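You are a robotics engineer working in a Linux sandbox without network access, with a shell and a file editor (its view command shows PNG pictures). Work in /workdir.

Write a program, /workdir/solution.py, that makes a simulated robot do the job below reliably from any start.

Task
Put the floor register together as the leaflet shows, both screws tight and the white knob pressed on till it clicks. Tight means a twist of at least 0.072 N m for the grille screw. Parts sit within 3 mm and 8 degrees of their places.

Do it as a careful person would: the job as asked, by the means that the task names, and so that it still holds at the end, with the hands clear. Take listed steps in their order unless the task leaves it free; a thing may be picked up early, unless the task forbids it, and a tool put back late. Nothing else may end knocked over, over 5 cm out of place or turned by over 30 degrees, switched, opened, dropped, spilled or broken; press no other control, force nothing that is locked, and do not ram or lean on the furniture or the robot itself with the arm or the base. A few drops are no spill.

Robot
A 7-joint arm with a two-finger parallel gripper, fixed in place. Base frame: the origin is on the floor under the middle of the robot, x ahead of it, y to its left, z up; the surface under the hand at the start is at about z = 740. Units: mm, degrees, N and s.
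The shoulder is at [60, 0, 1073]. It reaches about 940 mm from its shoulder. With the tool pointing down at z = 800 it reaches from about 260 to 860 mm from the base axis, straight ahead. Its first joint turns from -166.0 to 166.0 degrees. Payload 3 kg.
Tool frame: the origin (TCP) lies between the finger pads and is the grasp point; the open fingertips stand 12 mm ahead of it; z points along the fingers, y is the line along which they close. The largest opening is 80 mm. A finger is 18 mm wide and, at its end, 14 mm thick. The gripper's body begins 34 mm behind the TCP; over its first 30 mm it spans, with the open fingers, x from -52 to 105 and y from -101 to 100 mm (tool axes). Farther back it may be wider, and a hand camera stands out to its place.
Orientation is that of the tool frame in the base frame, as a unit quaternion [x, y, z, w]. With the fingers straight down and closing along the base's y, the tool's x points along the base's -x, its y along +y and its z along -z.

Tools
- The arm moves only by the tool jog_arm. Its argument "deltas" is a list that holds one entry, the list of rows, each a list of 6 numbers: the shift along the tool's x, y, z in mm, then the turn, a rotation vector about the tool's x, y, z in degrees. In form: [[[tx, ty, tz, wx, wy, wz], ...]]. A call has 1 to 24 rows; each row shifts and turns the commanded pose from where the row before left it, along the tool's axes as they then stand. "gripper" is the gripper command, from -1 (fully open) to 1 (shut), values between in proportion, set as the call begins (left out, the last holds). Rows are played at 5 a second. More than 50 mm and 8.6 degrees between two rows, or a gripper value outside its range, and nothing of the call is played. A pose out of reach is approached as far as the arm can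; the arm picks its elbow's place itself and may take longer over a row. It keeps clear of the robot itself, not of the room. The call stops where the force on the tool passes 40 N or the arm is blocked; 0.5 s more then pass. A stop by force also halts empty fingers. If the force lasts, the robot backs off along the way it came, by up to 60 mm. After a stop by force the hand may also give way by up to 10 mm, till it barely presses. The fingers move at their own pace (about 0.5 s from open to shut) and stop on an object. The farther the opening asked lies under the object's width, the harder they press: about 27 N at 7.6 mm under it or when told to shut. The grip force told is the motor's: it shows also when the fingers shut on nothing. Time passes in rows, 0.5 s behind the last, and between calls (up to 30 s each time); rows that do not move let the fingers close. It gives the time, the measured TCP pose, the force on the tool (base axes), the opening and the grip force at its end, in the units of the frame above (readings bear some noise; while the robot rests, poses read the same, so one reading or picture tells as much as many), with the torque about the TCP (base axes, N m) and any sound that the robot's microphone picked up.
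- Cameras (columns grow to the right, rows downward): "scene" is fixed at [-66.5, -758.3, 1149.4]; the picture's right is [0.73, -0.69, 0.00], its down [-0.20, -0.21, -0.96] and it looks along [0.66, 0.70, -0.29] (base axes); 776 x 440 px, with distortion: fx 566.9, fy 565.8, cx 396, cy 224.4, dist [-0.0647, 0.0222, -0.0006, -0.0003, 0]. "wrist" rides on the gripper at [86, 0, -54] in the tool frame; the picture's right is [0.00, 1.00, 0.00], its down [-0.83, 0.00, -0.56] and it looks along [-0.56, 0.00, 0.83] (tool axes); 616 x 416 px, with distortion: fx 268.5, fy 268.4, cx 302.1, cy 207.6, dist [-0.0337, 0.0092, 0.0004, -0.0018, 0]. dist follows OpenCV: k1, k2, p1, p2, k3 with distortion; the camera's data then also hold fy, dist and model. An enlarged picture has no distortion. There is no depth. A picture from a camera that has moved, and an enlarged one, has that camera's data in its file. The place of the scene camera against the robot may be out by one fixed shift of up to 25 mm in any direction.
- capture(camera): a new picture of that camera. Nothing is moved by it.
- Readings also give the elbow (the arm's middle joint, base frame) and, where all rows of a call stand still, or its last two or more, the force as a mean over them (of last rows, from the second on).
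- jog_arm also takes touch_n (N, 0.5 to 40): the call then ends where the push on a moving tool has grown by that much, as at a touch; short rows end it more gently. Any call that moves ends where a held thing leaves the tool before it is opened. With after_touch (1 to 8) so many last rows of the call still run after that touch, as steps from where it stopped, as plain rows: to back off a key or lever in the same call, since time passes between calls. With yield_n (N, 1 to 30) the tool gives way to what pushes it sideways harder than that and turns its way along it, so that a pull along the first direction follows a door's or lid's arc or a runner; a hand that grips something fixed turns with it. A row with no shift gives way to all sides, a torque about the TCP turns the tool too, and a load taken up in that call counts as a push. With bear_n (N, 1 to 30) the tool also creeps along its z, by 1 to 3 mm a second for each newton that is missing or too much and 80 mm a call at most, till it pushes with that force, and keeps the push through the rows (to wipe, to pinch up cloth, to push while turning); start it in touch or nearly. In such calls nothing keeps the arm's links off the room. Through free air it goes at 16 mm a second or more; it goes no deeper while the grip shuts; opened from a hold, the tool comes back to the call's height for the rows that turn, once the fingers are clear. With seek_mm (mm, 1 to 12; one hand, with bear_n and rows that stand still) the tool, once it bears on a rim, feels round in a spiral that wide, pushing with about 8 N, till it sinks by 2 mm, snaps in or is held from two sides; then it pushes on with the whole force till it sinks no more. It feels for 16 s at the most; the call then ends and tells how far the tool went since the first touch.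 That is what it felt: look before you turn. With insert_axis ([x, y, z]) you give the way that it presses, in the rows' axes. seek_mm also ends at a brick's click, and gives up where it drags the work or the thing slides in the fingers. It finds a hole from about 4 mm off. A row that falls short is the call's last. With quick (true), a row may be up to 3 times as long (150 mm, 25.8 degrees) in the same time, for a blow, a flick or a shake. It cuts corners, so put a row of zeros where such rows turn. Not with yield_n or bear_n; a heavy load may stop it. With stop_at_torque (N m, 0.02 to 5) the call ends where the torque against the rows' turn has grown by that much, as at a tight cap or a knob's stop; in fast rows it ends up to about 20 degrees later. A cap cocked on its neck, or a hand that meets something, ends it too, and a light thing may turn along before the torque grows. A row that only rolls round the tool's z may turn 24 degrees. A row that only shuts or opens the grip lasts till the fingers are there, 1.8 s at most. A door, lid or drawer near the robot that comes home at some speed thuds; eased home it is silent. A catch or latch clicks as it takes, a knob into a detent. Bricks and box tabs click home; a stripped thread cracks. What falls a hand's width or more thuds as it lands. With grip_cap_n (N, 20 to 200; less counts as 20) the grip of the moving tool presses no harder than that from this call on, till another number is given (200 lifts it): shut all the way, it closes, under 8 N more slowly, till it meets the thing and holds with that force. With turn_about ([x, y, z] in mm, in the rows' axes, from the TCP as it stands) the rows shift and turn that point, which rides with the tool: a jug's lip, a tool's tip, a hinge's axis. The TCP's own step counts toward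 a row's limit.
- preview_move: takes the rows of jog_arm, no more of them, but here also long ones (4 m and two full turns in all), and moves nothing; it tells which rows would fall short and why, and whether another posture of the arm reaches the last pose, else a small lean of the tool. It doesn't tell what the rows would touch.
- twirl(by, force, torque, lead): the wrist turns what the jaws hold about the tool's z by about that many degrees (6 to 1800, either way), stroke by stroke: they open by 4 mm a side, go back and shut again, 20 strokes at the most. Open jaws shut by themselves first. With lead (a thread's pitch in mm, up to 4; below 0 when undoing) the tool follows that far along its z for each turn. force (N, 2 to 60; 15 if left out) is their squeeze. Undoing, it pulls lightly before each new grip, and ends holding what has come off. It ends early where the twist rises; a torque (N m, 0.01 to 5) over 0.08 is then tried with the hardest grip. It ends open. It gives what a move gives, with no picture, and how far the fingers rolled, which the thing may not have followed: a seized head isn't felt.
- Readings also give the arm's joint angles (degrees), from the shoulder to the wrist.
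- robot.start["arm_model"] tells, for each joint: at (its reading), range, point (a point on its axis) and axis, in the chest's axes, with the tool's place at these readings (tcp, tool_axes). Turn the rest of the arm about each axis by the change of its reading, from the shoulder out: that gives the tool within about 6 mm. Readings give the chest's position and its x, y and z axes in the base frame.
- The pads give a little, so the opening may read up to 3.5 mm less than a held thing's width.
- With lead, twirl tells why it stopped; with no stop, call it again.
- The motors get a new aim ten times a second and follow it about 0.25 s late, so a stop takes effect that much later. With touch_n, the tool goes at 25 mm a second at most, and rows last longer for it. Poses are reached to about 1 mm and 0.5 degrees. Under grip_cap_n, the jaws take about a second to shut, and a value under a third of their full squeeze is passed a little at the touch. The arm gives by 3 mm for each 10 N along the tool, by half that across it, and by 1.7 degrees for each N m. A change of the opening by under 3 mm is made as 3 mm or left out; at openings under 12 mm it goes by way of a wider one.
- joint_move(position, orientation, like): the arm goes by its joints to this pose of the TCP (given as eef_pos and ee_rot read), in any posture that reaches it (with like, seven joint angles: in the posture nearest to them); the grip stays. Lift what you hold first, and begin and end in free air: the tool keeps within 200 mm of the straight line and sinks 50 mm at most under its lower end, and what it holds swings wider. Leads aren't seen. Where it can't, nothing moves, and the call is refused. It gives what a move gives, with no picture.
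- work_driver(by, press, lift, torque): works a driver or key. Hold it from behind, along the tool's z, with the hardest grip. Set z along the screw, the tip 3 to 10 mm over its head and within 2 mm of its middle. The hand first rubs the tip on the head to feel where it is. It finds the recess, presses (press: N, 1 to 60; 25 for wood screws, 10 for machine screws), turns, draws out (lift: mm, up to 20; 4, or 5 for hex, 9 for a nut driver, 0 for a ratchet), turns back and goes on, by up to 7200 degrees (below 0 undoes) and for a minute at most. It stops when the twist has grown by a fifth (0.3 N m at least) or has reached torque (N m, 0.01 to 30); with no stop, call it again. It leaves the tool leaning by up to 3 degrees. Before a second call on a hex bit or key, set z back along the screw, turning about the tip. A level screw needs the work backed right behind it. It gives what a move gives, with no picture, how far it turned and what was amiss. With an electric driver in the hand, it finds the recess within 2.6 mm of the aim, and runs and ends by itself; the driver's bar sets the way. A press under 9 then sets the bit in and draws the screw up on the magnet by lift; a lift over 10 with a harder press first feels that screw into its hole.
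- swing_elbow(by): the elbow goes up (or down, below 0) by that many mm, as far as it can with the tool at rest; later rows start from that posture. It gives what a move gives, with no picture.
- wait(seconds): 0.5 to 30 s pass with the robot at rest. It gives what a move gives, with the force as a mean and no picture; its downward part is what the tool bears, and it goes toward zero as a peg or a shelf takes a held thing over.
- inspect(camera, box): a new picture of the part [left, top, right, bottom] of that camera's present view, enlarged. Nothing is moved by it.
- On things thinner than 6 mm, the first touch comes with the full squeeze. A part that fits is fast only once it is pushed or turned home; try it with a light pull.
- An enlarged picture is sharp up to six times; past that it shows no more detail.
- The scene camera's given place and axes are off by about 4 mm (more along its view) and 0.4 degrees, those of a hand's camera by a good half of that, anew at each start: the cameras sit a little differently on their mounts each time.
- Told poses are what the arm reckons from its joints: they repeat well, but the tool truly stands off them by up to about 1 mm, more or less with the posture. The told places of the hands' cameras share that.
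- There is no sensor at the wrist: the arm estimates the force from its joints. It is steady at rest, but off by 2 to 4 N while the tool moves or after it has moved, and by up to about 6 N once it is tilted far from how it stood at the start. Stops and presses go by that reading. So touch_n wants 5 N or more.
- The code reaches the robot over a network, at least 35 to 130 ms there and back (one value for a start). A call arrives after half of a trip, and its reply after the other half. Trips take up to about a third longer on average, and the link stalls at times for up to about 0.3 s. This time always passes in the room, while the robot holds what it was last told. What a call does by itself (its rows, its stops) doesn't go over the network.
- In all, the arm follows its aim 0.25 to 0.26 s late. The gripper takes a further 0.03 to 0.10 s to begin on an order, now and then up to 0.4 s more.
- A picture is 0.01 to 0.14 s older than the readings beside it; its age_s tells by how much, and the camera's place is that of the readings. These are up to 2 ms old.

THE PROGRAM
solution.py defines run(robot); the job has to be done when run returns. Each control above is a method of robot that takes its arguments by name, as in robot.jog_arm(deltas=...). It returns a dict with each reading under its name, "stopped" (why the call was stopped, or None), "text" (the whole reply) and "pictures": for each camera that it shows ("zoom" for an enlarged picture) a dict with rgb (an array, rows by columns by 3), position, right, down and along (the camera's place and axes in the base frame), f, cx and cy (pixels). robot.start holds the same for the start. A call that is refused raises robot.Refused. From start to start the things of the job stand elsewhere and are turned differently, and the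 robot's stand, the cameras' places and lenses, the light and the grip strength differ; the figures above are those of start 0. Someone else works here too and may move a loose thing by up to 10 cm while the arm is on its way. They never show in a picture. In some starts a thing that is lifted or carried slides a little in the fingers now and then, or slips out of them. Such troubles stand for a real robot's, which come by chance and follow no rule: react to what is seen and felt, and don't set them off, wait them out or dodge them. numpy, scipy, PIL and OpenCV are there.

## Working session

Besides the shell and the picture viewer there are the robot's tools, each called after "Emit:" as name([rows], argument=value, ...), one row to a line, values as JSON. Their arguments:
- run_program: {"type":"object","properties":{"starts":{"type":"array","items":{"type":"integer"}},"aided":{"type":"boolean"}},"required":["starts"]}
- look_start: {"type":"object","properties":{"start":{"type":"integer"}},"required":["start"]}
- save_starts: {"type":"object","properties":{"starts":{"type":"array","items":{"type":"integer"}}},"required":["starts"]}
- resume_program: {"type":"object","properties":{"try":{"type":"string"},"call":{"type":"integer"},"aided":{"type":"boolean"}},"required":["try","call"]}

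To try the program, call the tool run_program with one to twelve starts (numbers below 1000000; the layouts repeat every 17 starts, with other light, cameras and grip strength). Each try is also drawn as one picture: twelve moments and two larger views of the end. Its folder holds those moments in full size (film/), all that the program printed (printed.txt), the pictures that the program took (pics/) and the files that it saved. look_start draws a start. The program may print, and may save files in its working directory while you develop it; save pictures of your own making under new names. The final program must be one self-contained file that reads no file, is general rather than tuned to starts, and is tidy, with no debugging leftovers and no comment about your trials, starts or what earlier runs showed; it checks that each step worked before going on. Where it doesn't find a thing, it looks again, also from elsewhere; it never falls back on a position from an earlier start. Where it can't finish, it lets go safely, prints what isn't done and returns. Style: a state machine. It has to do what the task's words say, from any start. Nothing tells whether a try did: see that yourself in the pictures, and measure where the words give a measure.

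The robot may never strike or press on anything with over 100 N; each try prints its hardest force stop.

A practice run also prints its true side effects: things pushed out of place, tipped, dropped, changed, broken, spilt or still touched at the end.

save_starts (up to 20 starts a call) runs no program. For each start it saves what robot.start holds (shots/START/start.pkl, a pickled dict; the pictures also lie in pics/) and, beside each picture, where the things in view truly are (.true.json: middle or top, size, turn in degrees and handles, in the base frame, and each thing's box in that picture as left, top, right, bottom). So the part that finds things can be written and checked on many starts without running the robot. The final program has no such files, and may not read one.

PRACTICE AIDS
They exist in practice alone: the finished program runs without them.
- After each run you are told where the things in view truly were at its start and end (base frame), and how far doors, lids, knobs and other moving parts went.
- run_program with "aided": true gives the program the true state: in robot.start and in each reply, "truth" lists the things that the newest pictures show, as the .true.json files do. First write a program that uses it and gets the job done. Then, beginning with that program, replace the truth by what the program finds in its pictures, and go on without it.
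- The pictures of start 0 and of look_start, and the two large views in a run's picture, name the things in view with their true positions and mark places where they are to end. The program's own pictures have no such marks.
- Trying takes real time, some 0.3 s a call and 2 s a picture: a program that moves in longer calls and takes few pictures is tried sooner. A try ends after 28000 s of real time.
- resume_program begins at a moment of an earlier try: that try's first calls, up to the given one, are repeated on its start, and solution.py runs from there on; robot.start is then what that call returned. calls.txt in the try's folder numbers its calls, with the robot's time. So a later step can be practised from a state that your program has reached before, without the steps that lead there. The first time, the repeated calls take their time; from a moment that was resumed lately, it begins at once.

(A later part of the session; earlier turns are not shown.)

```bash
cd /workdir; cat dev/p5_steps.py dev/p9_run.py
```

```text
# ---------------------------------------------------------------- the job

SLOTS = [-126.0 + 42 * k for k in range(7)]
HOLES = [-163.0, 163.0]
LEDGE, BAR_LEVEL, GRILLE_LEVEL, PLATE, KNOB_LEVEL, STEM_TOP = 12.0, 19.0, 50.0, 61.0, 63.0, 72.0
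HEAD_HEIGHT, KNOB_HEIGHT = 4.0, 18.0
HOLE_TO_END, STAND_FLOOR = 14.4, 5.0
# How far a thing may be raised, rolled and pitched, and still be taken in the usual way.
LEANS = {"grille": (3.5, 2.5, 1.2), "tie bar": (4, 11, 2.5)}
THREAD_PITCH, THREAD_LENGTH = 0.8, 5.0
TIGHT = 0.15
MOST_SLANT = 4.0
MOST_VISITS = 9


class Job(Hands):
    """A state machine: each step does one thing, checks it and names the next step.

    A step that names none leaves the choice to next_task.
    """

    def __init__(self, robot):
        super().__init__(robot)
        self.frame, self.grille = None, None
        self.fitted = {}
        self.suspect = None
        self.empty_holes = list(HOLES)
        self.loose_heads = {}
        self.driver_home = None
        self.done = set()

    def wanted(self):
        counts = {"grille": 1, "tie bar": 1, "driver": 1, "louver": len(self.empty_slots()),
                  "knob": 1, "block": 1}
        return {kind: 0 if kind in self.done else count for kind, count in counts.items()}

    def empty_slots(self):
        return [x for x in SLOTS if x not in self.fitted]

    def in_frame(self, x, z):
        return nudged(self.frame, [x, 0, z, 0, 0, 0])

    # -- the frame

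    def find_frame(self):
        arm, camera = self.arm, self.camera
        arm.go(raised(arm.aim, max(0, 400 - arm.height)), gripper=-1.0)
        for azimuth in (0, 40, -40, 80, -80):
            area = flat_pose(*(turn_z(azimuth) @ [500, 0, 0])[:2], azimuth)
            arm.go(camera.vantage(area[:3, 3], 560, azimuth, 85))
            picture = camera.take()
            plan = Plan([picture], raised(area, 50), (380, 600), 3)
            for pose, _ in plan.search(FRAME_WALLS, range(0, 180, 3), 14, 80, 3, 0.2):
                fit = fit_shape(FRAME, [picture], pose, FLAT, 12, slack=2)
                if fit.score > 0.55 and self.measure_frame(fit.pose, picture):
                    return self.look_round
        raise Trouble("the frame is not in sight")

    def measure_frame(self, pose, overview):
        arm, camera = self.arm, self.camera
        if pose[:2, 1] @ pose[:2, 3] < 0:
            pose = nudged(pose, [0, 0, 0, 0, 0, 180])
        wood = overview.project(apply(pose, skin(box(450, (-250, 100), 0), 15)))
        camera.tint = [float(np.median(sample(hue, wood[overview.shows(wood)])))
                       for hue in overview.hues()]
        above = camera.vantage(apply(pose, [0, 0, RIM_HEIGHT]), 300, yaw_of(pose) + 90, 88)
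        for x, y, least in ((0, 0, 0.7), (-380, -150, 0.68), (380, -150, 0.65), (-300, -250, 0.6), (0, 0, 0.5)):
            if not self.calibrated:
                arm.go(shifted(above, pose[:3, :3] @ [x, y, 0]))
                self.calibrated = camera.calibrate(least)
        if not self.calibrated:
            raise Trouble("the fingertips are not seen well enough to place the camera")
        arm.go(above)
        picture = self.close_up(FRAME, pose, 12)
        fit = fit_shape(FRAME_RIM, [picture], pose, (8, 8, 3, 0, 0, 8), 10, slack=0.8)
        if fit.score < 0.7:
            return False
        pose = raised(fit.pose, TABLE - fit.pose[2, 3])
        self.bench = Bench(pose)
        self.frame = max((pose, nudged(pose, [0, 0, 0, 0, 0, 180])),
                         key=lambda frame: self.post_glint(picture, frame))
        self.bench.add("frame", self.frame)
        return True

    @staticmethod
    def post_glint(picture, frame):
        """How bright the posts' tops are, were the frame to face this way."""
        tops = [[x - 17 + side + across, y, 27.5] for x in SLOTS for side in (-6.8, 6.8)
                for y in (-48.5, 48.5) for across in (-0.7, 0, 0.7)]
        return -sample(picture.tone("dark"), picture.project(apply(frame, tops))).mean()

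    def look_round(self):
        self.survey()
        if any(len(self.bench.all(kind)) < count for kind, count in self.wanted().items()
               if kind != "block"):
            self.survey()
        for bar in self.bench.all("tie bar"):
            self.note_stand(bar)

    # -- louvers

    def plan_louver(self, louver):
        """(cost, grasp, opening): a grip across the fork that also reaches an empty slot."""
        offers = []
        for side, tilt in itertools.product((0, 180), (0, -10, 8)):
            seated = make_pose([0, 0, 18], hand_down(side, tilt))
            strain = min(self.arm.strain(self.in_frame(x, LEDGE) @ seated) for x in self.empty_slots())
            for height, roll in ((18, 0), (23, 0), (23, 4), (23, -4), (23, 9), (23, -9)):
                hold = make_pose([0, 0, height], hand_down(side, tilt, roll))
                cost = abs(tilt) / 4 + abs(roll) / 2 + (height - 18) / 2 + 6 * strain ** 2
                if strain < 1:
                    offers.append((cost, louver.pose @ hold, 32))
        return self.cheapest(offers, [louver])

    def clear_slot(self):
        """A louver did not go in: another may have fallen into the frame there."""
        self.stray, self.suspect = self.suspect, None

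    def take_louver(self):
        louvers = self.need("louver")
        plans = [(self.plan_louver(louver), louver) for louver in louvers]
        plans = [(plan, louver) for plan, louver in plans if plan]
        if not plans:
            raise self.lose(self.chance.choice(louvers), "no louver lies handy")
        (_, grasp, _), louver = max(plans, key=lambda pair: self.arm.strain(
            self.in_frame(0, LEDGE) @ inverse(pair[1].pose) @ pair[0][1]) - 0.02 * pair[0][0])
        hold = inverse(louver.pose) @ grasp
        self.travel(raised(grasp, 65), width=32)
        self.refit(louver, LOUVER, [self.close_up(LOUVER, louver.pose, 12)])
        self.take_hold(louver, louver.pose @ hold, (9, 14))
        self.centre_hold()
        self.arm.rise(25)
        return self.seat_louver

    def refit_frame(self, picture, hiders):
        """The frame as this posture of the arm sees it; only its sides are seen well."""
        fit = fit_shape(FRAME_RIM, [picture], self.frame, (0, 2, 0.5, 0, 0.3, 0.2), 3, hiders, 0.6)
        return nudged(self.frame, offset(self.frame, fit.pose) * [0, 1, 0, 0, 0, 1] * (fit.score > 0.5))

    def seat_louver(self):
        arm = self.arm
        slot = min(self.empty_slots(), key=lambda x: arm.strain(self.hand_for(self.in_frame(x, LEDGE))))
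        self.travel(self.hand_for(self.in_frame(slot, RIM_HEIGHT + 25)))
        for along, aside in ((0, 0), (0, 0), (1.5, 1), (-1.5, -1), (0, 2), (0, -2)):
            arm.go(self.hand_for(self.in_frame(slot, RIM_HEIGHT + 7)), step=10)
            picture = self.camera.take(apply(self.in_frame(slot, RIM_HEIGHT), box(40, 66, (0, 15))))
            self.check_hold(ROD, picture, (3, 0.5, 3, 2, 0, 0.3), least=0.6)
            frame = self.refit_frame(picture, LOUVER.placed(arm.pose @ self.held.pose))
            seat = nudged(frame, [slot + along, aside, LEDGE, 0, 0, 0])
            arm.settle(self.hand_for(raised(seat, RIM_HEIGHT - LEDGE + 3)), (1.5, 0.4, 1.5))
            if not arm.feel(-(RIM_HEIGHT - LEDGE - 3) * UP, 10, step=3):
                arm.feel(-9 * UP)
            if (arm.pose @ self.held.pose)[2, 3] < seat[2, 3] + 1.8:
                break
        else:
            self.suspect = Thing("louver", self.in_frame(slot, LEDGE))
            raise Trouble("the louver does not go down into its notches")
        self.let_go(26, 60)
        if not self.louver_seated(slot, self.close_up(LOUVER, seat, 10)):
            raise Trouble("the louver is not seen in its notches")
        self.suspect = None
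        self.note_fitted("louver", self.in_frame(slot, LEDGE))

    def louver_seated(self, slot, picture):
        seat = self.in_frame(slot, LEDGE)
        fit = fit_shape(LOUVER, [picture], seat, (4, 1, 0, 0, 0, 4), 5)
        miss = offset(seat, fit.pose)
        return fit.score > 0.35 and abs(miss[0]) < 3.5 and abs(miss[5]) < 3

    def check_louvers(self):
        picture = self.view(self.in_frame(0, LEDGE)[:3, 3], 290, yaw_of(self.bench.pose) + 90, 88, 175, 80)
        for slot in SLOTS:
            if not (self.louver_seated(slot, picture) or self.louver_seated(
                    slot, self.view(self.in_frame(slot, LEDGE)[:3, 3], 200, None, 88, 80, 60))):
                self.bench.forget(self.fitted[slot])
                self.stray = Thing("louver", self.fitted.pop(slot).pose)
                raise Trouble("a louver does not lie in its notches")
        return self.take_bar

    # -- tie bar

    def note_stand(self, bar):
        """A bar that is off the table sits in its stand."""
        if bar.place[2] > TABLE + 2.5:
            self.bench.forget(*self.bench.all("stand"))
            self.bench.add("stand", raised(bar.pose, TABLE - bar.place[2]))

    def plan_bar(self, bar):
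        offers = []
        for end, tilt in itertools.product((0, 180), (0, -10)):
            hold = make_pose([0, 0, 37], hand_down(end, tilt))
            strain = min(self.arm.strain(self.bar_seat(way) @ hold) for way in (0, 180))
            offers.append((abs(tilt) / 4 + 6 * strain ** 2, bar.pose @ hold, 26, hold))
        return self.cheapest(offers, [bar])

    def take_bar(self):
        bar = self.need("tie bar")[0]
        facing = heading(bar.place)
        side = facing + wrap(yaw_of(bar.pose) + 90 - facing, 180)
        picture = self.view(apply(bar.pose, BAR.middle), 250, side, 55, span=160)
        self.refit(bar, BAR, [picture], (8, 8, 0, 3, 0, 8), least=0.45)
        plan = self.plan_bar(bar)
        if plan is None:
            raise self.lose(bar, "the tie bar does not stand handy")
        _, grasp, width, hold = plan
        self.travel(raised(grasp, 60), width)
        picture = self.camera.take(apply(bar.pose, box(100, 25, (0, 54))))
        self.refit(bar, BAR, [picture], (0, 3, 0, 3, 0, 2), 4, 0.45)
        bar.pose = flat_pose(*bar.place[:2], yaw_of(bar.pose), bar.place[2])
        self.note_stand(bar)
        self.take_hold(bar, bar.pose @ hold, (1.5, 6))
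        self.centre_hold((0, 0, 37))
        self.arm.rise(25, step=4)
        return self.seat_bar

    def bar_seat(self, way, frame=None):
        return nudged(self.frame if frame is None else frame, [0, 0, BAR_LEVEL, 0, 0, way])

    def lower_bar(self, way, along):
        """Lowers the bar so far along from its seat; tells how high over the seat it stopped."""
        arm = self.arm
        arm.go(self.hand_for(raised(self.bar_seat(way), 24)), step=8)
        picture = self.camera.take()
        fit = fit_shape(BAR, [picture], arm.pose @ self.held.pose, (0, 0.5, 0, 0.3, 0, 1), 2)
        if fit.score > 0.5:
            self.held.pose = inverse(arm.pose) @ fit.pose
        seat = nudged(self.bar_seat(way, self.refit_frame(picture, [])), [along, 0, 0, 0, 0, 0])
        arm.settle(self.hand_for(raised(seat, 19)), (0.6, 0.5, 1.5), touch_n=12)
        arm.feel(-22 * UP, 10)
        return (arm.pose @ self.held.pose)[2, 3] - seat[2, 3]

    def seat_bar(self):
        arm = self.arm
        way = min((0, 180), key=lambda way: arm.strain(self.hand_for(self.bar_seat(way))))
        self.travel(self.hand_for(raised(self.bar_seat(way), 60)))
        gaps = {}
        for along in (0, 1.5, -1.5, 3, -3):
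            gaps[along] = self.lower_bar(way, along)
            if gaps[along] < 3:
                break
        else:
            # The bar may have slid in the fingers; then its seat is where it went deepest.
            if self.lower_bar(way, min(gaps, key=lambda along: gaps[along] + abs(along) / 2)) > 9:
                raise Trouble("the tie bar does not go down onto the pins")
        self.let_go(24, 60)
        self.note_fitted("tie bar", self.bar_seat(0))

    def check_bar(self):
        seat = self.bar_seat(0)
        for aside, elevation in ((90, 50), (110, 60)):
            picture = self.view(apply(seat, BAR.middle), 230, yaw_of(self.bench.pose) + aside, elevation, 160)
            fit = fit_shape(BAR_BACK, [picture], seat, (4, 0.8, 4, 0, 2, 0.5), 5)
            miss = offset(seat, fit.pose)
            if fit.score > 0.4 and abs(miss[0]) < 3 and abs(miss[2]) < 3.5 and abs(miss[4]) < 1.6:
                return self.clear_screws
        self.done.remove("tie bar")
        raise self.lose(self.bench.all("tie bar")[0], "the tie bar does not sit on the pins")

    # -- things that fell, were moved or lie awkwardly

    def note_fitted(self, kind, seat):
        self.stray = None
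        if kind == "louver":
            self.fitted[round(offset(self.frame, seat)[0])] = self.bench.add("fitted louver", seat)
        else:
            self.bench.add(kind, seat)
            self.done.add(kind)

    def seat_of(self, thing):
        """The seat that a louver, the tie bar or the grille lies in, or None."""
        seats = {"louver": [self.in_frame(x, LEDGE) for x in self.empty_slots()],
                 "tie bar": [self.bar_seat(0), self.bar_seat(180)],
                 "grille": [self.grille_seat(0), self.grille_seat(180)]}.get(thing.kind, [])
        limits = {"louver": (3.5, 3.5, 4, 4, 14, 3), "tie bar": (2.8, 3, 2.8, 12, 1.2, 1.2),
                  "grille": (2.8, 2.8, 2.5, 1.5, 0.8, 1)}
        return next((seat for seat in seats
                     if np.all(np.abs(offset(seat, thing.pose)) < limits[thing.kind])), None)

    def lies_handy(self, thing):
        """Whether the thing's own step can take it as it lies; a pose near level is made level."""
        kind, pose = thing.kind, thing.pose
        level = TABLE + STAND_FLOOR * (kind == "tie bar" and pose[2, 3] > TABLE + 3)
        usual = nudged(flat_pose(*pose[:2, 3], yaw_of(pose), level),
                       DRIVER_LIE if kind == "driver" else np.zeros(6))
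        miss = np.abs(offset(usual, pose)[2:5])
        if np.any(miss > LEANS.get(kind, (3.5, 8, 5))):
            return False
        if kind == "tie bar":
            thing.pose = make_pose(usual[:3, 3], pose[:3, :3])
        elif kind != "louver" or np.all(miss < (1.2, 2, 2)):
            thing.pose = usual
        if kind == "driver" and not self.loose_heads:
            return self.at_home(usual)
        plan = {"louver": self.plan_louver, "tie bar": self.plan_bar, "grille": self.plan_grille,
                "driver": self.plan_driver, "knob": self.plan_knob}[kind]
        return self.bench.all("frame")[0].distance(thing.place[None]) > 0 and plan(thing) is not None

    def find_stray(self):
        thing, kind = self.stray, self.stray.kind
        if kind == "screw" and self.grille is not None:
            for x in self.empty_holes:
                if np.linalg.norm((self.hole(x) - thing.place)[:2]) < 12:
                    top = self.measure_head(self.hole(x))
                    if top is not None:
                        return self.note_screw(x, top)
        pose = self.search(kind, thing.place)
        if pose is None:
            self.stray = None
            raise Trouble(f"the {kind} is nowhere in sight")
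        thing.pose = pose
        if self.seat_of(thing) is not None:
            return self.note_fitted(kind, self.seat_of(thing))
        if kind == "knob" and np.linalg.norm(offset(self.in_frame(0, KNOB_LEVEL + 3), pose)[:3] / [3.5, 3.5, 5]) < 1:
            return self.press_knob
        if kind != "screw" and (not self.lies_handy(thing) or thing.setbacks > 2):
            return self.take_stray
        self.bench.things.append(thing)
        self.stray = None
        return None

    def reach_over_stray(self, hand, opening):
        self.bench.things.append(self.stray)
        try:
            self.travel(hand, opening)
        finally:
            self.bench.forget(self.stray)

    def stroke_stray(self, stroke, opening):
        arm = self.arm
        self.reach_over_stray(raised(stroke[0], 45), opening)
        if not arm.feel(-39 * UP, 8, step=3):
            arm.feel(-6 * UP, 8)
            for start, end in zip(stroke, stroke[1:]):
                if arm.feel(end[:3, 3] - start[:3, 3], 15, step=3):
                    break
        arm.rise(50, step=6)

    def push_stray(self):
        self.stroke_stray(*self.plan_push(self.stray))

    def take_stray(self):
        thing = self.stray
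        plan = self.plan_topple(thing) if thing.kind == "louver" and thing.setbacks < 3 else None
        if plan:
            thing.setbacks += 1
            return self.stroke_stray(*plan)
        plan = self.plan_rescue(thing) or self.plan_rescue(thing, (0, 18, -18))
        if plan is None:
            return self.push_stray
        _, hand, opening, thing.pose, grip = plan
        self.reach_over_stray(raised(hand, 50), opening)
        grounded = apply(hand, np.concatenate(fingertips(opening)))[:, 2].min() < TABLE + 1
        self.pinch(thing, hand, (max(grip.width - 4.5, 0.4), grip.width + 3.5), sink=2.5 * grounded)
        self.centre_hold(grip.point, grip.across)
        self.arm.rise(25, step=4)
        return self.lay_stray

    def lay_stray(self):
        wishes, holds = [], [make_pose([0, 0, 18], hand_down(side)) for side in (0, 180)]
        if self.held.kind == "driver":
            holds = [make_pose([4, 0, 16], hand_down(180, -40))]
            wishes = [] if self.at_home(self.home) else [self.driver_home]
        self.put_down(self.plan_bed(wishes, holds))

    # -- the state machine

    def next_task(self):
        """The step with which the empty hand goes on; None when nothing is left."""
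        if self.bench is None:
            return self.find_frame
        for due, step in (
                (not self.bench.all("leaflet"), self.look_round),
                (self.stray, self.find_stray),
                (self.suspect, self.clear_slot),
                (self.empty_slots(), self.take_louver),
                ("tie bar" not in self.done, self.check_louvers),
                ("grille" not in self.done, self.check_bar),
                (len(self.empty_holes) == len(HOLES), self.check_grille),
                (any(self.proud(x) > 3.6 for x in self.loose_heads), self.run_in_screw),
                (self.empty_holes, self.take_screw),
                (self.loose_heads, self.take_driver),
                ("knob" not in self.done, self.take_knob),
                ("job" not in self.done, self.finish)):
            if due:
                return step
        return None

    def progress(self):
        return (len(self.fitted), len(self.done), len(self.empty_holes), len(self.loose_heads),
                self.stray.kind if self.stray else None)

    def undone(self):
        left = [f"{len(self.empty_slots())} louvers"] * bool(self.empty_slots())
        left += [f"the {kind}" for kind in ("tie bar", "grille", "knob") if kind not in self.done]
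        left += [f"{len(self.empty_holes)} screws to put in"] * bool(self.empty_holes)
        left += [f"{len(self.loose_heads)} screws to tighten"] * bool(self.loose_heads)
        return left + ([f"the {self.stray.kind} to find or put in its place"] if self.stray else [])

    def put_back(self):
        if self.held.kind == "driver" and abs(self.slant()) < 60:
            self.lay_driver()
        elif self.held.kind == "screw":
            self.put_down(self.screw_bed())
        else:
            self.put_down(self.home)

    def recover(self, trouble, put_back):
        """Frees the hand after a setback, and notes whether it still holds its thing."""
        arm = self.arm
        for _ in range(3):
            try:
                arm.rest()
                arm.aim = arm.pose
                if self.held and not self.widths[0] < arm.width < self.widths[1]:
                    self.held, self.stray = None, Thing(self.held.kind, arm.pose @ self.held.pose)
                if not self.held and arm.width > 2 and arm.reply["finger_force"] > 5:
                    arm.grip(arm.width + 12)
                if arm.height < 250:
                    arm.rise(25 if self.held else 50, step=6)
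                if isinstance(trouble, OutOfReach):
                    self.untangle()
                if self.held and put_back:
                    self.put_back()
                return
            except (Trouble, self.robot.Refused) as further:
                print(f"recover: {further}")
                trouble = further

    def give_up(self):
        """Puts back what the hand holds; failing that, lowers it until it rests, and lets go."""
        self.recover(None, put_back=True)
        if self.held:
            with contextlib.suppress(Trouble, self.robot.Refused):
                self.arm.feel((TIP_REACH - self.arm.height) * UP, 12, step=3)
                self.let_go(self.arm.width + 12, 60)

    def work(self, step):
        """Runs the steps. After trouble a step with a thing in hand is tried once more."""
        visits = collections.Counter()
        while step:
            stage, carrying = (step.__name__, self.progress()), bool(self.held)
            if all(self.progress()[:4] != seen[1][:4] for seen in visits):
                self.arm.caution = 1.0
            visits[stage] += 1
            if visits[stage] > MOST_VISITS:
                return self.give_up()
            try:
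                step = step() or self.next_task()
            except (Trouble, self.robot.Refused) as trouble:
                print(f"{step.__name__}: {trouble}")
                self.recover(trouble, put_back=not carrying or visits[stage] % 2 == 0)
                if not self.held:
                    step = self.next_task()
                elif not carrying:
                    step = self.lay_stray


def run(robot):
    job = Job(robot)
    job.work(job.find_frame)
    if job.undone():
        print("Not done:", ", ".join(job.undone()))
```

```bash
cd /workdir; sed -n 283,400p dev/p4_job.py
```

```text
        thing.setbacks += 1
        return Trouble(why)

    def refit(self, thing, shape, pictures, spread=FLAT, reach=8, least=0.55):
        """Corrects a thing's pose from nearer pictures."""
        hiders = self.bench.hiders([thing] + self.bench.all("stand") + self.bench.all("louver"))
        fit = fit_shape(shape, pictures, thing.pose, spread, reach, hiders)
        if fit.score < least:
            raise self.lose(thing, f"the {thing.kind} is not where it was")
        thing.pose = fit.pose

    def check_hold(self, shape, picture, spread, reach=6, least=0.5, about=0.0):
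        """Measures how the held thing sits in the fingers; spread holds at x = about."""
        hand, pivot = self.arm.pose, make_pose([about, 0, 0])
        shape = Shape(*[(tone, corners - [about, 0, 0]) for tone, corners in shape.solids],
                      sharp=shape.sharp)
        guess = hand @ self.held.pose @ pivot
        fit = best_fit(fit_shape(shape, [picture], raised(guess, -sag), spread, near)
                       for sag, near in ((0, 1.5), (2.5, 1.5), (5, 1.5), (0, reach)))
        if fit.score < least:
            raise Trouble(f"the {self.held.kind} does not sit in the fingers as it should")
        self.held.pose = inverse(hand) @ fit.pose @ inverse(pivot)

    # -- finding a thing in any attitude

    def lookalikes(self, margin):
        """The parts of known things whose colour could be taken for another thing's."""
        return [(pose, corners + margin * np.sign(corners - corners.mean(0)))
                for thing in self.bench.things if thing.kind not in ("frame", "grille", "wall")
                for pose, corners in thing.boxes()[:1]]

    def search(self, kind, place):
        """The pose of a thing that was last known near the place, or None."""
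        spots = [self.bench.at(x, y) for x in (-420, -210, 0, 210, 420) for y in (-150, 50)]
        spots.sort(key=lambda spot: np.linalg.norm(spot - place))
        for spot in [np.r_[place[:2], TABLE]] + spots:
            with contextlib.suppress(OutOfReach):
                pose = self.search_long(kind, spot) if kind in LONG else self.search_small(kind, spot)
                if pose is not None:
                    return pose
        return None

    def search_small(self, kind, spot):
        sought, bench = SOUGHT[kind], self.bench
        picture = self.view(spot, 300, None, 86, 170, 80)
        hiders = [apply(*part) for part in self.lookalikes(1)] if kind == "screw" else []
        plan = Plan([picture], make_pose(spot + sought.level * UP), (200, 200), 1, hiders)
        for pose, _ in plan.search(sought.mark, sought.yaws, 5, sought.apart, 3, 0.8 * sought.least):
            pixel = picture.project(apply(pose, sought.mark.middle * [1, 1, 0]))
            level = bench.level_under(picture.on_level(pixel, TABLE + 70))
            place = picture.on_level(pixel, level + sought.level)
            if bench.bears(place):
                pose = self.locate_screw(place) if kind == "screw" else self.locate_knob(place - 7.5 * UP)
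                if pose is not None:
                    return pose
        return None

    def locate_screw(self, place):
        """Looks at a brass speck from two sides; gives its pose if it is a screw."""
        pictures, rays = [], []
        for side, elevation in ((-35, 82), (45, 55)):
            try:
                picture = self.view(place, 165, heading(place) + side, elevation, span=34, width=40)
            except OutOfReach:
                return None
            pixel = picture.speck("brass", place, 25, (40, 260))
            if pixel is None:
                return None
            pictures.append(picture)
            rays.append((picture.eye, picture.ray(pixel)))
            place = picture.on_level(pixel, place[2])
        middle = meeting(rays, place)
        for picture, (eye, ray) in zip(pictures, rays):
            picture.pose = shifted(picture.pose, middle - eye - ((middle - eye) @ ray) * ray)
        guesses = [nudged(make_pose(middle, turn_z(yaw) @ turn([0, pitch, 0])), [-6.5, 0, 0, 0, 0, 0])
                   for pitch in range(-81, 90, 18) for yaw in range(0, 360, 15)]
        guesses.sort(key=lambda pose: -sum(
            sample(p.tone("brass"), p.project(apply(pose, SCREW.corners * 0.9))).mean() for p in pictures))
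        best = best_fit(fit_shape(SCREW, pictures, guess, (3, 3, 3, 0, 25, 25), 3, slack=0.5)
                        for guess in guesses[:4])
        return best.pose if best.score > 0.6 else None

    def locate_knob(self, middle):
        """Looks at a white speck from three sides; gives its pose if it is the knob."""
        pictures, fits = self.three_views(middle, 42), []
        for pitch, pace in ((0, 360), (30, 60), (60, 30), (90, 10), (120, 30), (150, 60), (180, 360)):
            for yaw in range(0, 360, pace):
                rot = turn_z(yaw) @ turn([0, pitch, 0])
                each = [fit_shape(KNOB_BODY, [picture], make_pose(middle - 9 * rot[:, 2], rot),
                                  (4, 4, 4, 0, 0, 0), 6, slack=0.3) for picture in pictures]
                rays = [(picture.eye, unit(apply(fit.pose, [0, 0, 9]) - picture.eye))
                        for picture, fit in zip(pictures, each)]
                score = np.mean([fit.score for fit in each]) + 0.05 * (pitch % 90 == 0)
                fits.append(Fit(make_pose(meeting(rays, middle), rot), score, 0))
        best = best_fit(fits)
        middle, rot = best.pose[:3, 3], best.pose[:3, :3]
        if abs(rot[2, 2]) > 0.99:
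            face = middle + drum(2, [(9, 1.5), (9, 6.2)])
            bore, ring = sample(pictures[1].tone("white"), pictures[1].project(face)).reshape(2, -1).mean(1)
            rot = turn([0, 180 * (bore < ring - 0.4), 0])
        return make_pose(middle - 9 * rot[:, 2], rot) if best.score > 0.5 else None

    def three_views(self, place, span):
        return [self.view(place, 120 + 0.8 * span, heading(place) + side, elevation, span, 80)
                for side, elevation in ((50, 62), (0, 88), (-50, 62))]

    def spines(self, long, pictures, place, half):
        """The ends of the stretches of line round a place where a long thing may lie."""
        pitch = 2.5 if long.radius < 10 else 4.0
        axes = [np.arange(at - half, at + half, pitch) for at in place[:2]]
        heights = np.arange(1, 230 if long.shape is DRIVER_CAPS else 100, pitch)
        points = np.stack(np.meshgrid(*axes, TABLE + heights), -1).reshape(-1, 3)
        known = [thing.solids(1)[0] for thing in self.bench.things if "louver" in thing.kind]
        if long.tone == "grey":
            known = self.bench.hiders(self.bench.all("grille"), 2)
        points = carve(pictures, long.tone, points, min(2.5 * long.radius + 8, 80), known)
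        points = points[self.bench.bears(points)]
        for pose, corners in self.lookalikes(5):
```

```bash
cd /workdir; cat dev/p2_parts.py dev/p3_arm.py
```

```text
# ---------------------------------------------------------------- the parts

def both_sides(tone, corners, axis):
    return (tone, corners), (tone, corners * np.where(np.arange(3) == axis, -1, 1))


RIM_HEIGHT = 56.0
FRAME = Shape(("dark", box(153, 55, (0, 55.2))), ("dark", box(173, 14, (53, 55.2))),
              sharp=lambda points: points[:, 2] > 52.5)
FRAME_RIM = Shape(*[("black", corners) for _, corners in FRAME.solids], sharp=FRAME.sharp)
FRAME_WALLS = Shape(*both_sides("dark", box(153, (46, 55), (0, RIM_HEIGHT)), 1),
                    *both_sides("dark", box((145, 153), 55, (0, RIM_HEIGHT)), 0))
LOUVER = Shape(("brass", drum(1, [(-51, 2.6), (51, 2.6)], (-17.1, 0, 2.5))),
               ("pale", box((-15, 20), 44.2, (0, 1.2))), (None, box(8.5, 6.5, (0, 21))))
BLADE = Shape(("pale", box(17.5, 44.2, (0, 1.2))))
ROD = Shape(LOUVER.solids[0], LOUVER.solids[2])
BAR = Shape(("red", box(138, 2, (1, 19))), ("red", box(7.5, 2, (18, 42.7))),
            ("red", box(2.5, 2, (42, 54))))
BAR_BACK = Shape(*BAR.solids, sharp=lambda points: points[:, 2] > 17)
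STEM_END = Shape(("lit red", box(2.9, 2, (53, 53.1))))
GRILLE = Shape(*both_sides("copper", box(174.5, (47, 68.8), (7, 11)), 1),
               *both_sides("copper", box(146, (47, 50), (2, 11)), 1),
               *both_sides("copper", box((143.8, 174.5), 68.8, (7, 11)), 0),
               *both_sides("copper", box(31, (4.1, 11), (8, 11)), 1),
               *both_sides("copper", box((30, 146), 5.3, (6.5, 11)), 0),
               *both_sides("copper", box((30.2, 34), 47, (7, 11)), 0))
GRILLE_RIM = Shape(("copper", box(174.3, 68.7, (7, 11))))
KNOB = Shape(("pale", drum(2, [(17.8, 8.05), (18, 8)])))
KNOB_FOOT = Shape(("pale", drum(2, [(0, 9.6), (14, 9.6)], sides=48)),
                  sharp=lambda points: points[:, 2] < 0.2)
KNOB_BODY = Shape(("white", drum(2, [(0, 9.95), (14.2, 10), (18, 7.6)], sides=48)))
# A screw's origin is the middle of its head; x runs toward its tip.
SCREW = Shape(("brass", drum(0, [(-2, 3.5), (-0.8, 4.4), (2, 4.4)])),
              ("brass", drum(0, [(2, 2.3), (16.9, 2.3), (18, 1.7)])))
HEAD = Shape(SCREW.solids[0])
CROWN = Shape(SCREW.solids[0], sharp=lambda points: points[:, 0] < 0)
HOLE = Shape(("shade", drum(2, [(-0.55, 3.0), (-0.5, 3.0)])))
SCREW_LIE = (0, 0, 4.4, 0, 9, 0)
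# The driver's origin is the point of its axis where it is gripped; x runs toward its tip.
DRIVER = Shape(("brass", drum(0, [(-25, 5.1), (-22, 12.2), (-17, 16), (-10, 16.2)])),
               ("dark", drum(0, [(-10, 16.2), (27, 16.5), (53.5, 11.6)])),
               ("brass", drum(0, [(53.5, 11.6), (71, 12.8), (76, 10)])),
               ("steel", drum(0, [(76, 2.7), (173.5, 2.7), (178.5, 0.8)])))
DRIVER_LIE = (0, 0, 16.2, 0, 1.8, 0)
DRIVER_CAPS = Shape(DRIVER.solids[0], DRIVER.solids[2],
                    sharp=lambda points: np.abs(points[:, 0] - 22) > 32.5)
BIT = Shape((None, drum(0, [(-100, 2.7), (-16, 2.7)])),
            ("shade", drum(0, [(-15, 2.95), (-8, 2.95), (0, 0.4)])))
TIPS = {"screw": 18.0, "driver": 178.5, "knob": 0.0}
BLOCK = Shape(("sallow", box(45, 18, (0, 19))))
# The leaflet is known by the four drawings in its lower row; its origin is under its front edge.
LEAFLET_LEAN = make_pose([0, 0, 0], turn([-26.7, 0, 0]))
LEAFLET = Shape(*[("shade", apply(LEAFLET_LEAN, [[x, 0, up] for x, up in drawing])) for drawing in (
    ((-195, 62), (-112, 38), (-103, 68), (-186, 89)), ((-99, 12), (2, 12), (2, 74), (-99, 97)),
    ((9, 76), (88, 50), (99, 80), (18, 101)), ((107, 52), (197, 52), (197, 88), (107, 88)))])


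def fingertips(width):
    """The rounded ends of both fingers, in the tool's axes."""
    side = [(8.5, -9), (8.5, 8), (7.6, 11.1), (5.6, 12.3), (3, 12.5)]
    tip = np.array([[s * x, y, z] for x, z in side for s in (1, -1)
                    for y in (width / 2, width / 2 + 11)])
    return [tip, tip * [1, -1, 1]]


def finger_solids(width):
    """All of the fingers that can hide something from the wrist camera."""
    pad = box(9, (width / 2, width / 2 + 15), (-10, 12.5))
    shank = box(11, (width / 2, width / 2 + 27), (-36, -9))
    return [solid * [1, side, 1] for solid in (pad, shank) for side in (1, -1)]


def skin(corners, pitch):
    """Points all over the faces of a box."""
    low, high = corners.min(0), corners.max(0)
    counts = np.ceil((high - low) / pitch).astype(int) + 1
    shares = np.stack(np.meshgrid(*[np.linspace(0, 1, n) for n in counts]), -1).reshape(-1, 3)
    return low + shares[np.any((shares == 0) | (shares == 1), 1)] * (high - low)


@functools.lru_cache(maxsize=None)
def hand_skin(width):
    """Points over the fingers, the gripper's body, its plug, the camera and the wrist."""
    inner = width / 2
    finger = np.concatenate([skin(box(6, (inner, inner + 14), (9, 12.5)), 4),
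                             skin(box(8.5, (inner, inner + 14), (-9, 10)), 4),
                             skin(box(10, (inner + 2, inner + 19), (-20, -9)), 6),
                             skin(box(11, (inner + 2, inner + 27), (-34, -20)), 7)])
    return np.concatenate([finger, finger * [1, -1, 1],
                           skin(box(22, 101, (-48, -34)), 8), skin(box(27, 101, (-68, -48)), 12),
                           skin(box(32, 101, (-130, -68)), 16),
                           skin(box((-52, -32), 20, (-95, -46)), 10),
                           skin(box((68, 108), 20, (-80, -37)), 10),
                           skin(box((32, 70), 20, (-90, -55)), 14),
                           skin(box(55, 55, (-290, -130)), 28)])


# The room that each kind of thing takes, as boxes in its own axes.
BULK = {
    "frame": [box(153, 55, (0, RIM_HEIGHT)), box(173, 14, (0, RIM_HEIGHT)),
              box(115, 75, (0, 12)), box(175, 30, (0, 12))],
    "leaflet": [box(212, (-2, 120), (0, 300))],
    "wall": [box((-900, -585), (30, 200), (0, 1200))],
    "grille": [box(175, 69, (0, 11))],
    "tie bar": [box(138, 2, (0, 20)), box(8, 2, (0, 54))],
    "stand": [box(122, 20, (0, 18))],
    "driver": [box((-24, 81), 17, 17), box((81, 180), 4, 4)],
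    "louver": [box((-20, -14), 51, (0, 5.2)), box((-15, 20), 44.5, (0, 1.5)), box(8, 6, (0, 21))],
    "knob": [box(10, 10, (0, 18))],
    "block": [box(46, 19, (0, 19))],
    "screw": [box((-2, 18), 4.5, 4.5)],
    "head": [box(5, 5, (0, 9))],
}
BULK["fitted louver"] = BULK["louver"]
TABLE_TOP = box((-575, 555), (-272, 395), 999)
HOLLOWS = {"frame": box(150, 49, 500), "grille": box(30, 47, 500)}


# ---------------------------------------------------------------- arm and camera

def way(start, goal, step, turn_step=8.0, fewest=0.5):
    """Poses from start to goal; the hand turns the way that its last joint allows."""
    swing = hand_yaw(goal) - hand_yaw(start)
    if np.linalg.norm(offset(start, goal)[3:]) < 30:
        swing = wrap(swing)
    lean = turn_vector(start[:3, :3].T @ turn_z(-swing) @ goal[:3, :3])
    shift = goal[:3, 3] - start[:3, 3]
    count = math.ceil(max(np.linalg.norm(shift) / step, math.hypot(swing, np.linalg.norm(lean))
                          * (1.4 if abs(swing) > 5 < np.linalg.norm(lean) else 1) / turn_step, fewest))
    return [make_pose(start[:3, 3] + shift * share,
                      turn_z(swing * share) @ start[:3, :3] @ turn(lean * share))
            for share in np.arange(1, count + 1) / count]


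class Arm:
    """Moves the tool. pose is where it stands, aim where it was last sent."""

    def __init__(self, robot):
        self.robot = robot
        self.sounds = []
        self.caution = 1.0
        self.take(robot.start)
        self.aim = self.pose
        self.wrist_range = robot.start["arm_model"]["range"][6]
        chest = np.array(robot.start["chest position"], float)
        self.shoulder = chest + robot.start["arm_model"]["point"][1] @ np.array(
            robot.start["chest axes"], float)

    def take(self, reply):
        self.reply = reply
        self.pose = make_pose(reply["eef_pos"], Rotation.from_quat(reply["ee_rot"]).as_matrix())
        self.width = float(reply["grip_width"])
        if reply.get("heard"):
            self.sounds.append(str(reply["heard"]))

    @property
    def height(self):
        return self.pose[2, 3] - TABLE

    def strain(self, pose):
        """0 for a pose that is easy to reach; above 1 for one that is likely out of reach."""
        fingers = pose[:3, 2]
        back = self.shoulder - (pose[:3, 3] - 207 * fingers)
        back -= 88 * unit(back - (back @ fingers) * fingers)
        stretch = np.linalg.norm(back)
        twist = abs(hand_yaw(pose) - heading(pose[:3, 3]) - 45)
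        slope = math.acos(min(1, (stretch ** 2 + 48200) / (786 * stretch))) + math.asin(back[2] / stretch)
        bend = math.degrees(slope + math.atan2(-fingers[:2] @ unit(back[:2]), -fingers[2]))
        return self.caution * max(0, (stretch - 670) / 44, (300 - stretch) / 80, (twist - 125) / 31,
                                  (bend - 98) / 27)

    def play(self, poses, **options):
        """Runs through the poses and tells why it stopped early, or None."""
        for first in range(0, len(poses), 24):
            chunk = [self.aim] + poses[first:first + 24]
            rows = [offset(a, b).tolist() for a, b in zip(chunk, chunk[1:])]
            self.take(self.robot.jog_arm(deltas=[rows], **options))
            self.aim = chunk[-1]
            if self.reply["stopped"]:
                self.aim = self.pose
                return self.reply["stopped"]
        return None

    def rest(self, seconds=0.5):
        self.take(self.robot.wait(seconds=seconds))

    def go(self, *goals, step=40.0, turn_step=8.0, **options):
        """Through free air to the goals, one after the other."""
        poses = [self.aim]
        for goal in goals:
            poses += way(poses[-1], goal, step, turn_step)
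        stopped = self.play(poses[1:] + poses[-1:] * 2, **options)
        if stopped:
            raise Trouble(f"the arm stopped: {stopped}")
        miss = offset(self.pose, self.aim)
        if np.linalg.norm(miss[:3]) > 5 or np.linalg.norm(miss[3:]) > 2.5:
            self.aim = self.pose
            if np.linalg.norm(miss[:3]) > 15 or np.linalg.norm(miss[3:]) > 5:
                raise OutOfReach("the arm did not reach its pose")

    def settle(self, goal, within=(0.7, 0.5, 0.8), tries=4, **options):
        """Goes to a near goal and corrects until the readings agree with it."""
        self.go(goal, step=10, **options)
        for _ in range(tries):
            miss = offset(self.pose, goal)
            if np.all(np.abs(miss[:3]) < within) and np.linalg.norm(miss[3:]) < 0.4:
                break
            self.go(nudged(self.aim, miss), step=10, **options)

    def feel(self, shift, force=8.0, step=1.5):
        """Moves by shift unless the tool meets something; tells whether it did."""
        stopped = self.play(way(self.aim, shifted(self.aim, shift), step), touch_n=force)
        if stopped and self.slipped():
            raise Trouble(f"the arm stopped: {stopped}")
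        return bool(stopped)

    def slipped(self):
        return "left the tool" in str(self.reply["stopped"])

    def do(self, control, **options):
        """Runs a control that moves the arm by itself, and gives what it told."""
        self.take(getattr(self.robot, control)(**options))
        self.aim = self.pose
        return self.reply["text"]

    def unwind(self):
        """Rolls the hand until its last joint is well clear of its stops."""
        excess = self.reply["joint angles"][6] - np.mean(self.wrist_range)
        roll = np.clip(excess, -100, 100) - excess
        self.play([nudged(self.aim, [0, 0, 0, 0, 0, roll * share])
                   for share in (0.2, 0.4, 0.6, 0.8, 1, 1, 1)])

    def rise(self, height, step=12.0):
        self.go(raised(self.aim, height), step=step)

    def grip(self, width):
        self.play([self.aim] * 3, gripper=float(np.clip(1 - width / 40, -1, 1)))
        return self.width


class Camera:
    """The wrist camera. mount is its pose in the tool's axes."""

    def __init__(self, robot, arm):
        self.robot, self.arm = robot, arm
        self.shot = robot.start["pictures"]["wrist"]
        self.mount = inverse(arm.pose) @ self.told_pose(self.shot)
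        self.roll = np.eye(3)
        self.tint = (0.0, 0.0)

    @staticmethod
    def told_pose(shot):
        axes = np.stack([shot["right"], shot["down"], shot["along"]], 1)
        return make_pose(shot["position"], Rotation.from_matrix(axes).as_matrix())

    def shoot(self, points):
        """The whole view, or an enlarged part of it that holds the points."""
        if points is not None:
            lens = Lens(self.shot, self.arm.pose @ self.mount)
            pixels = np.clip(lens.project(points), 0, lens.size)
            low, high = pixels.min(0), pixels.max(0)
            size = lens.size * max(1 / 6, np.max((high - low) / lens.size))
            corner = np.clip((low + high - size) / 2, 0, lens.size - size)
            if size[0] < 0.9 * lens.size[0]:
                window = [int(v) for v in np.r_[corner, corner + size]]
                return self.robot.inspect(camera="wrist", box=window), "zoom"
        return self.robot.capture(camera="wrist"), "wrist"

    def take(self, points=None):
        self.arm.rest()
        reply, name = self.shoot(points)
        shot, hand = reply["pictures"][name], self.arm.pose
        pose = make_pose(apply(hand, self.mount[:3, 3]), self.told_pose(shot)[:3, :3] @ self.roll)
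        return Picture(shot, pose, self.tint,
                       [apply(hand, solid) for solid in finger_solids(self.arm.width)])

    def calibrate(self, least):
        """Finds the camera's place on the hand from the open fingertips; tells whether it did."""
        width, mount = self.arm.width, self.mount
        picture = self.take(apply(self.arm.pose, box(14, width / 2 + 12, (-9, 17))))
        picture.pose, picture.hiders = np.eye(4), []

        def near_pads(points):
            points = apply(mount, points)
            return (np.abs(points[:, 1]) < width / 2 + 8) & (points[:, 2] > -6)

        tips = Shape(*[("dark", apply(inverse(mount), tip)) for tip in fingertips(width)],
                     sharp=near_pads)
        fit = best_fit(fit_shape(tips, [picture], make_pose(guess), (3, 3, 4, 0, 0, 0.3), 4, slack=0.25)
                       for guess in itertools.product((0, 3.5, -3.5), (0, 3.5, -3.5), (0, 6, -6)))
        if fit.score > least:
            self.mount = mount @ inverse(fit.pose)
            self.roll = self.roll @ fit.pose[:3, :3].T
        return fit.score > least

    def vantage(self, target, distance, yaw, elevation):
        """The hand's pose from which the camera looks at the target."""
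        ahead = angle_between(self.mount[:3, 2], UP)
        rot = hand_down(yaw, 90 - ahead - elevation)
        return make_pose(target - rot @ (self.mount[:3, 3] + distance * self.mount[:3, 2]), rot)


# ---------------------------------------------------------------- the bench

class Thing:
    def __init__(self, kind, pose):
        self.kind, self.pose = kind, pose
        self.setbacks = 0

    @property
    def place(self):
        return self.pose[:3, 3]

    def boxes(self):
        pose = self.pose @ LEAFLET_LEAN if self.kind == "leaflet" else self.pose
        return [(pose, corners) for corners in BULK[self.kind]]

    def solids(self, margin=0.0):
        return [apply(pose, corners + margin * np.sign(corners - corners.mean(0)))
                for pose, corners in self.boxes()]

    def gaps(self, points):
        return np.min([box_gaps(corners, apply(inverse(pose), points))
                       for pose, corners in self.boxes()], 0)

    def distance(self, points, hollow=False):
        """The least distance of the points from this thing; below zero inside it."""
        gaps = self.gaps(points)
        if hollow and self.kind in HOLLOWS:
            gaps = np.maximum(gaps, -box_gaps(HOLLOWS[self.kind], apply(inverse(self.pose), points)))
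        return float(gaps.min())


class Bench:
    """What is known to stand on the table. pose lies under the frame, y away from the robot."""

    def __init__(self, pose):
        self.pose = pose
        self.things = [Thing("wall", pose)]

    def at(self, x, y, z=0.0):
        return apply(self.pose, [x, y, z])

    def bears(self, points):
        """Which points lie over the table."""
        return box_gaps(TABLE_TOP, apply(inverse(self.pose), points)) < 0

    def all(self, kind):
        return [thing for thing in self.things if thing.kind == kind]

    def add(self, kind, pose):
        self.things.append(Thing(kind, pose))
        return self.things[-1]

    def forget(self, *things):
        self.things = [thing for thing in self.things if thing not in things]

    def hiders(self, but=(), margin=0.0):
        return [solid for thing in self.things if thing not in but and thing.kind != "wall"
                for solid in thing.solids(margin)]

    def hides(self, point, eye):
        """Whether the register or the leaflet stands in the line of sight to a point outside it."""
        sights = [thing.gaps(np.linspace(point, eye, 60)) for thing in self.things
                  if thing.kind in ("frame", "grille", "leaflet")]
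        return any(gaps[0] > 0 and gaps.min() < min(gaps[0] - 1, 6) for gaps in sights)

    def level_under(self, point):
        """The height of the surface that a small thing at this point rests on."""
        level = TABLE
        for solid in self.hiders(self.all("screw")):
            outline = cv2.convexHull(solid[:, :2].astype(np.float32))[:, 0]
            if solid[:, 2].max() < point[2] - 1 and depth_in(outline, point[None, :2])[0] > -3:
                level = max(level, solid[:, 2].max())
        return level

    def room(self, hand, width, but=(), load=(), spare=0.0):
        """The free room round the hand and its load, 40 at most; spare lifts fingers and load."""
        local = hand_skin(2 * math.ceil(width / 2))
        points = apply(hand, local)
        fingers = local[:, 2] > -15
        points[fingers, 2] += spare
        room = min(40.0, points[~fingers, 2].min() - TABLE)
        if len(load):
            points = np.r_[points, apply(hand, load) + spare * UP]
            room = min(room, points[:, 2].min() - TABLE)
        for thing in self.things:
            if thing not in but:
                corners = np.concatenate(thing.solids())
                reach = max(room, 0)
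                near = points[np.all((points > corners.min(0) - reach) & (points < corners.max(0) + reach), 1)]
                if len(near):
                    room = min(room, thing.distance(near, hollow=True))
        return room

    def way_round(self, start, goal, margin):
        """The corners of a short way that keeps from over the register as far as it can."""
        ends = apply(inverse(self.pose), [start, goal])[:, :2]
        half = np.array([175, 69]) + margin
        posts = [[x, -half[1]] for x in (-half[0], half[0], *ends[:, 0])] + [half, half * [-1, 1]]

        def cost(corners):
            points = np.linspace(corners[:-1], corners[1:], 40)
            over = np.all(np.abs(points) < half - 1, -1).mean(0)
            return np.linalg.norm(np.diff(corners, axis=0), axis=1) @ (1 + 5 * over) + 20 * len(corners)

        corners = min((np.array([ends[0], *via, ends[1]]) for count in (0, 1, 2)
                       for via in itertools.permutations(posts, count)
                       if count < 2 or min(via[0][1], via[1][1]) < 0), key=cost)
        return np.array([self.at(x, y)[:2] for x, y in corners])
```

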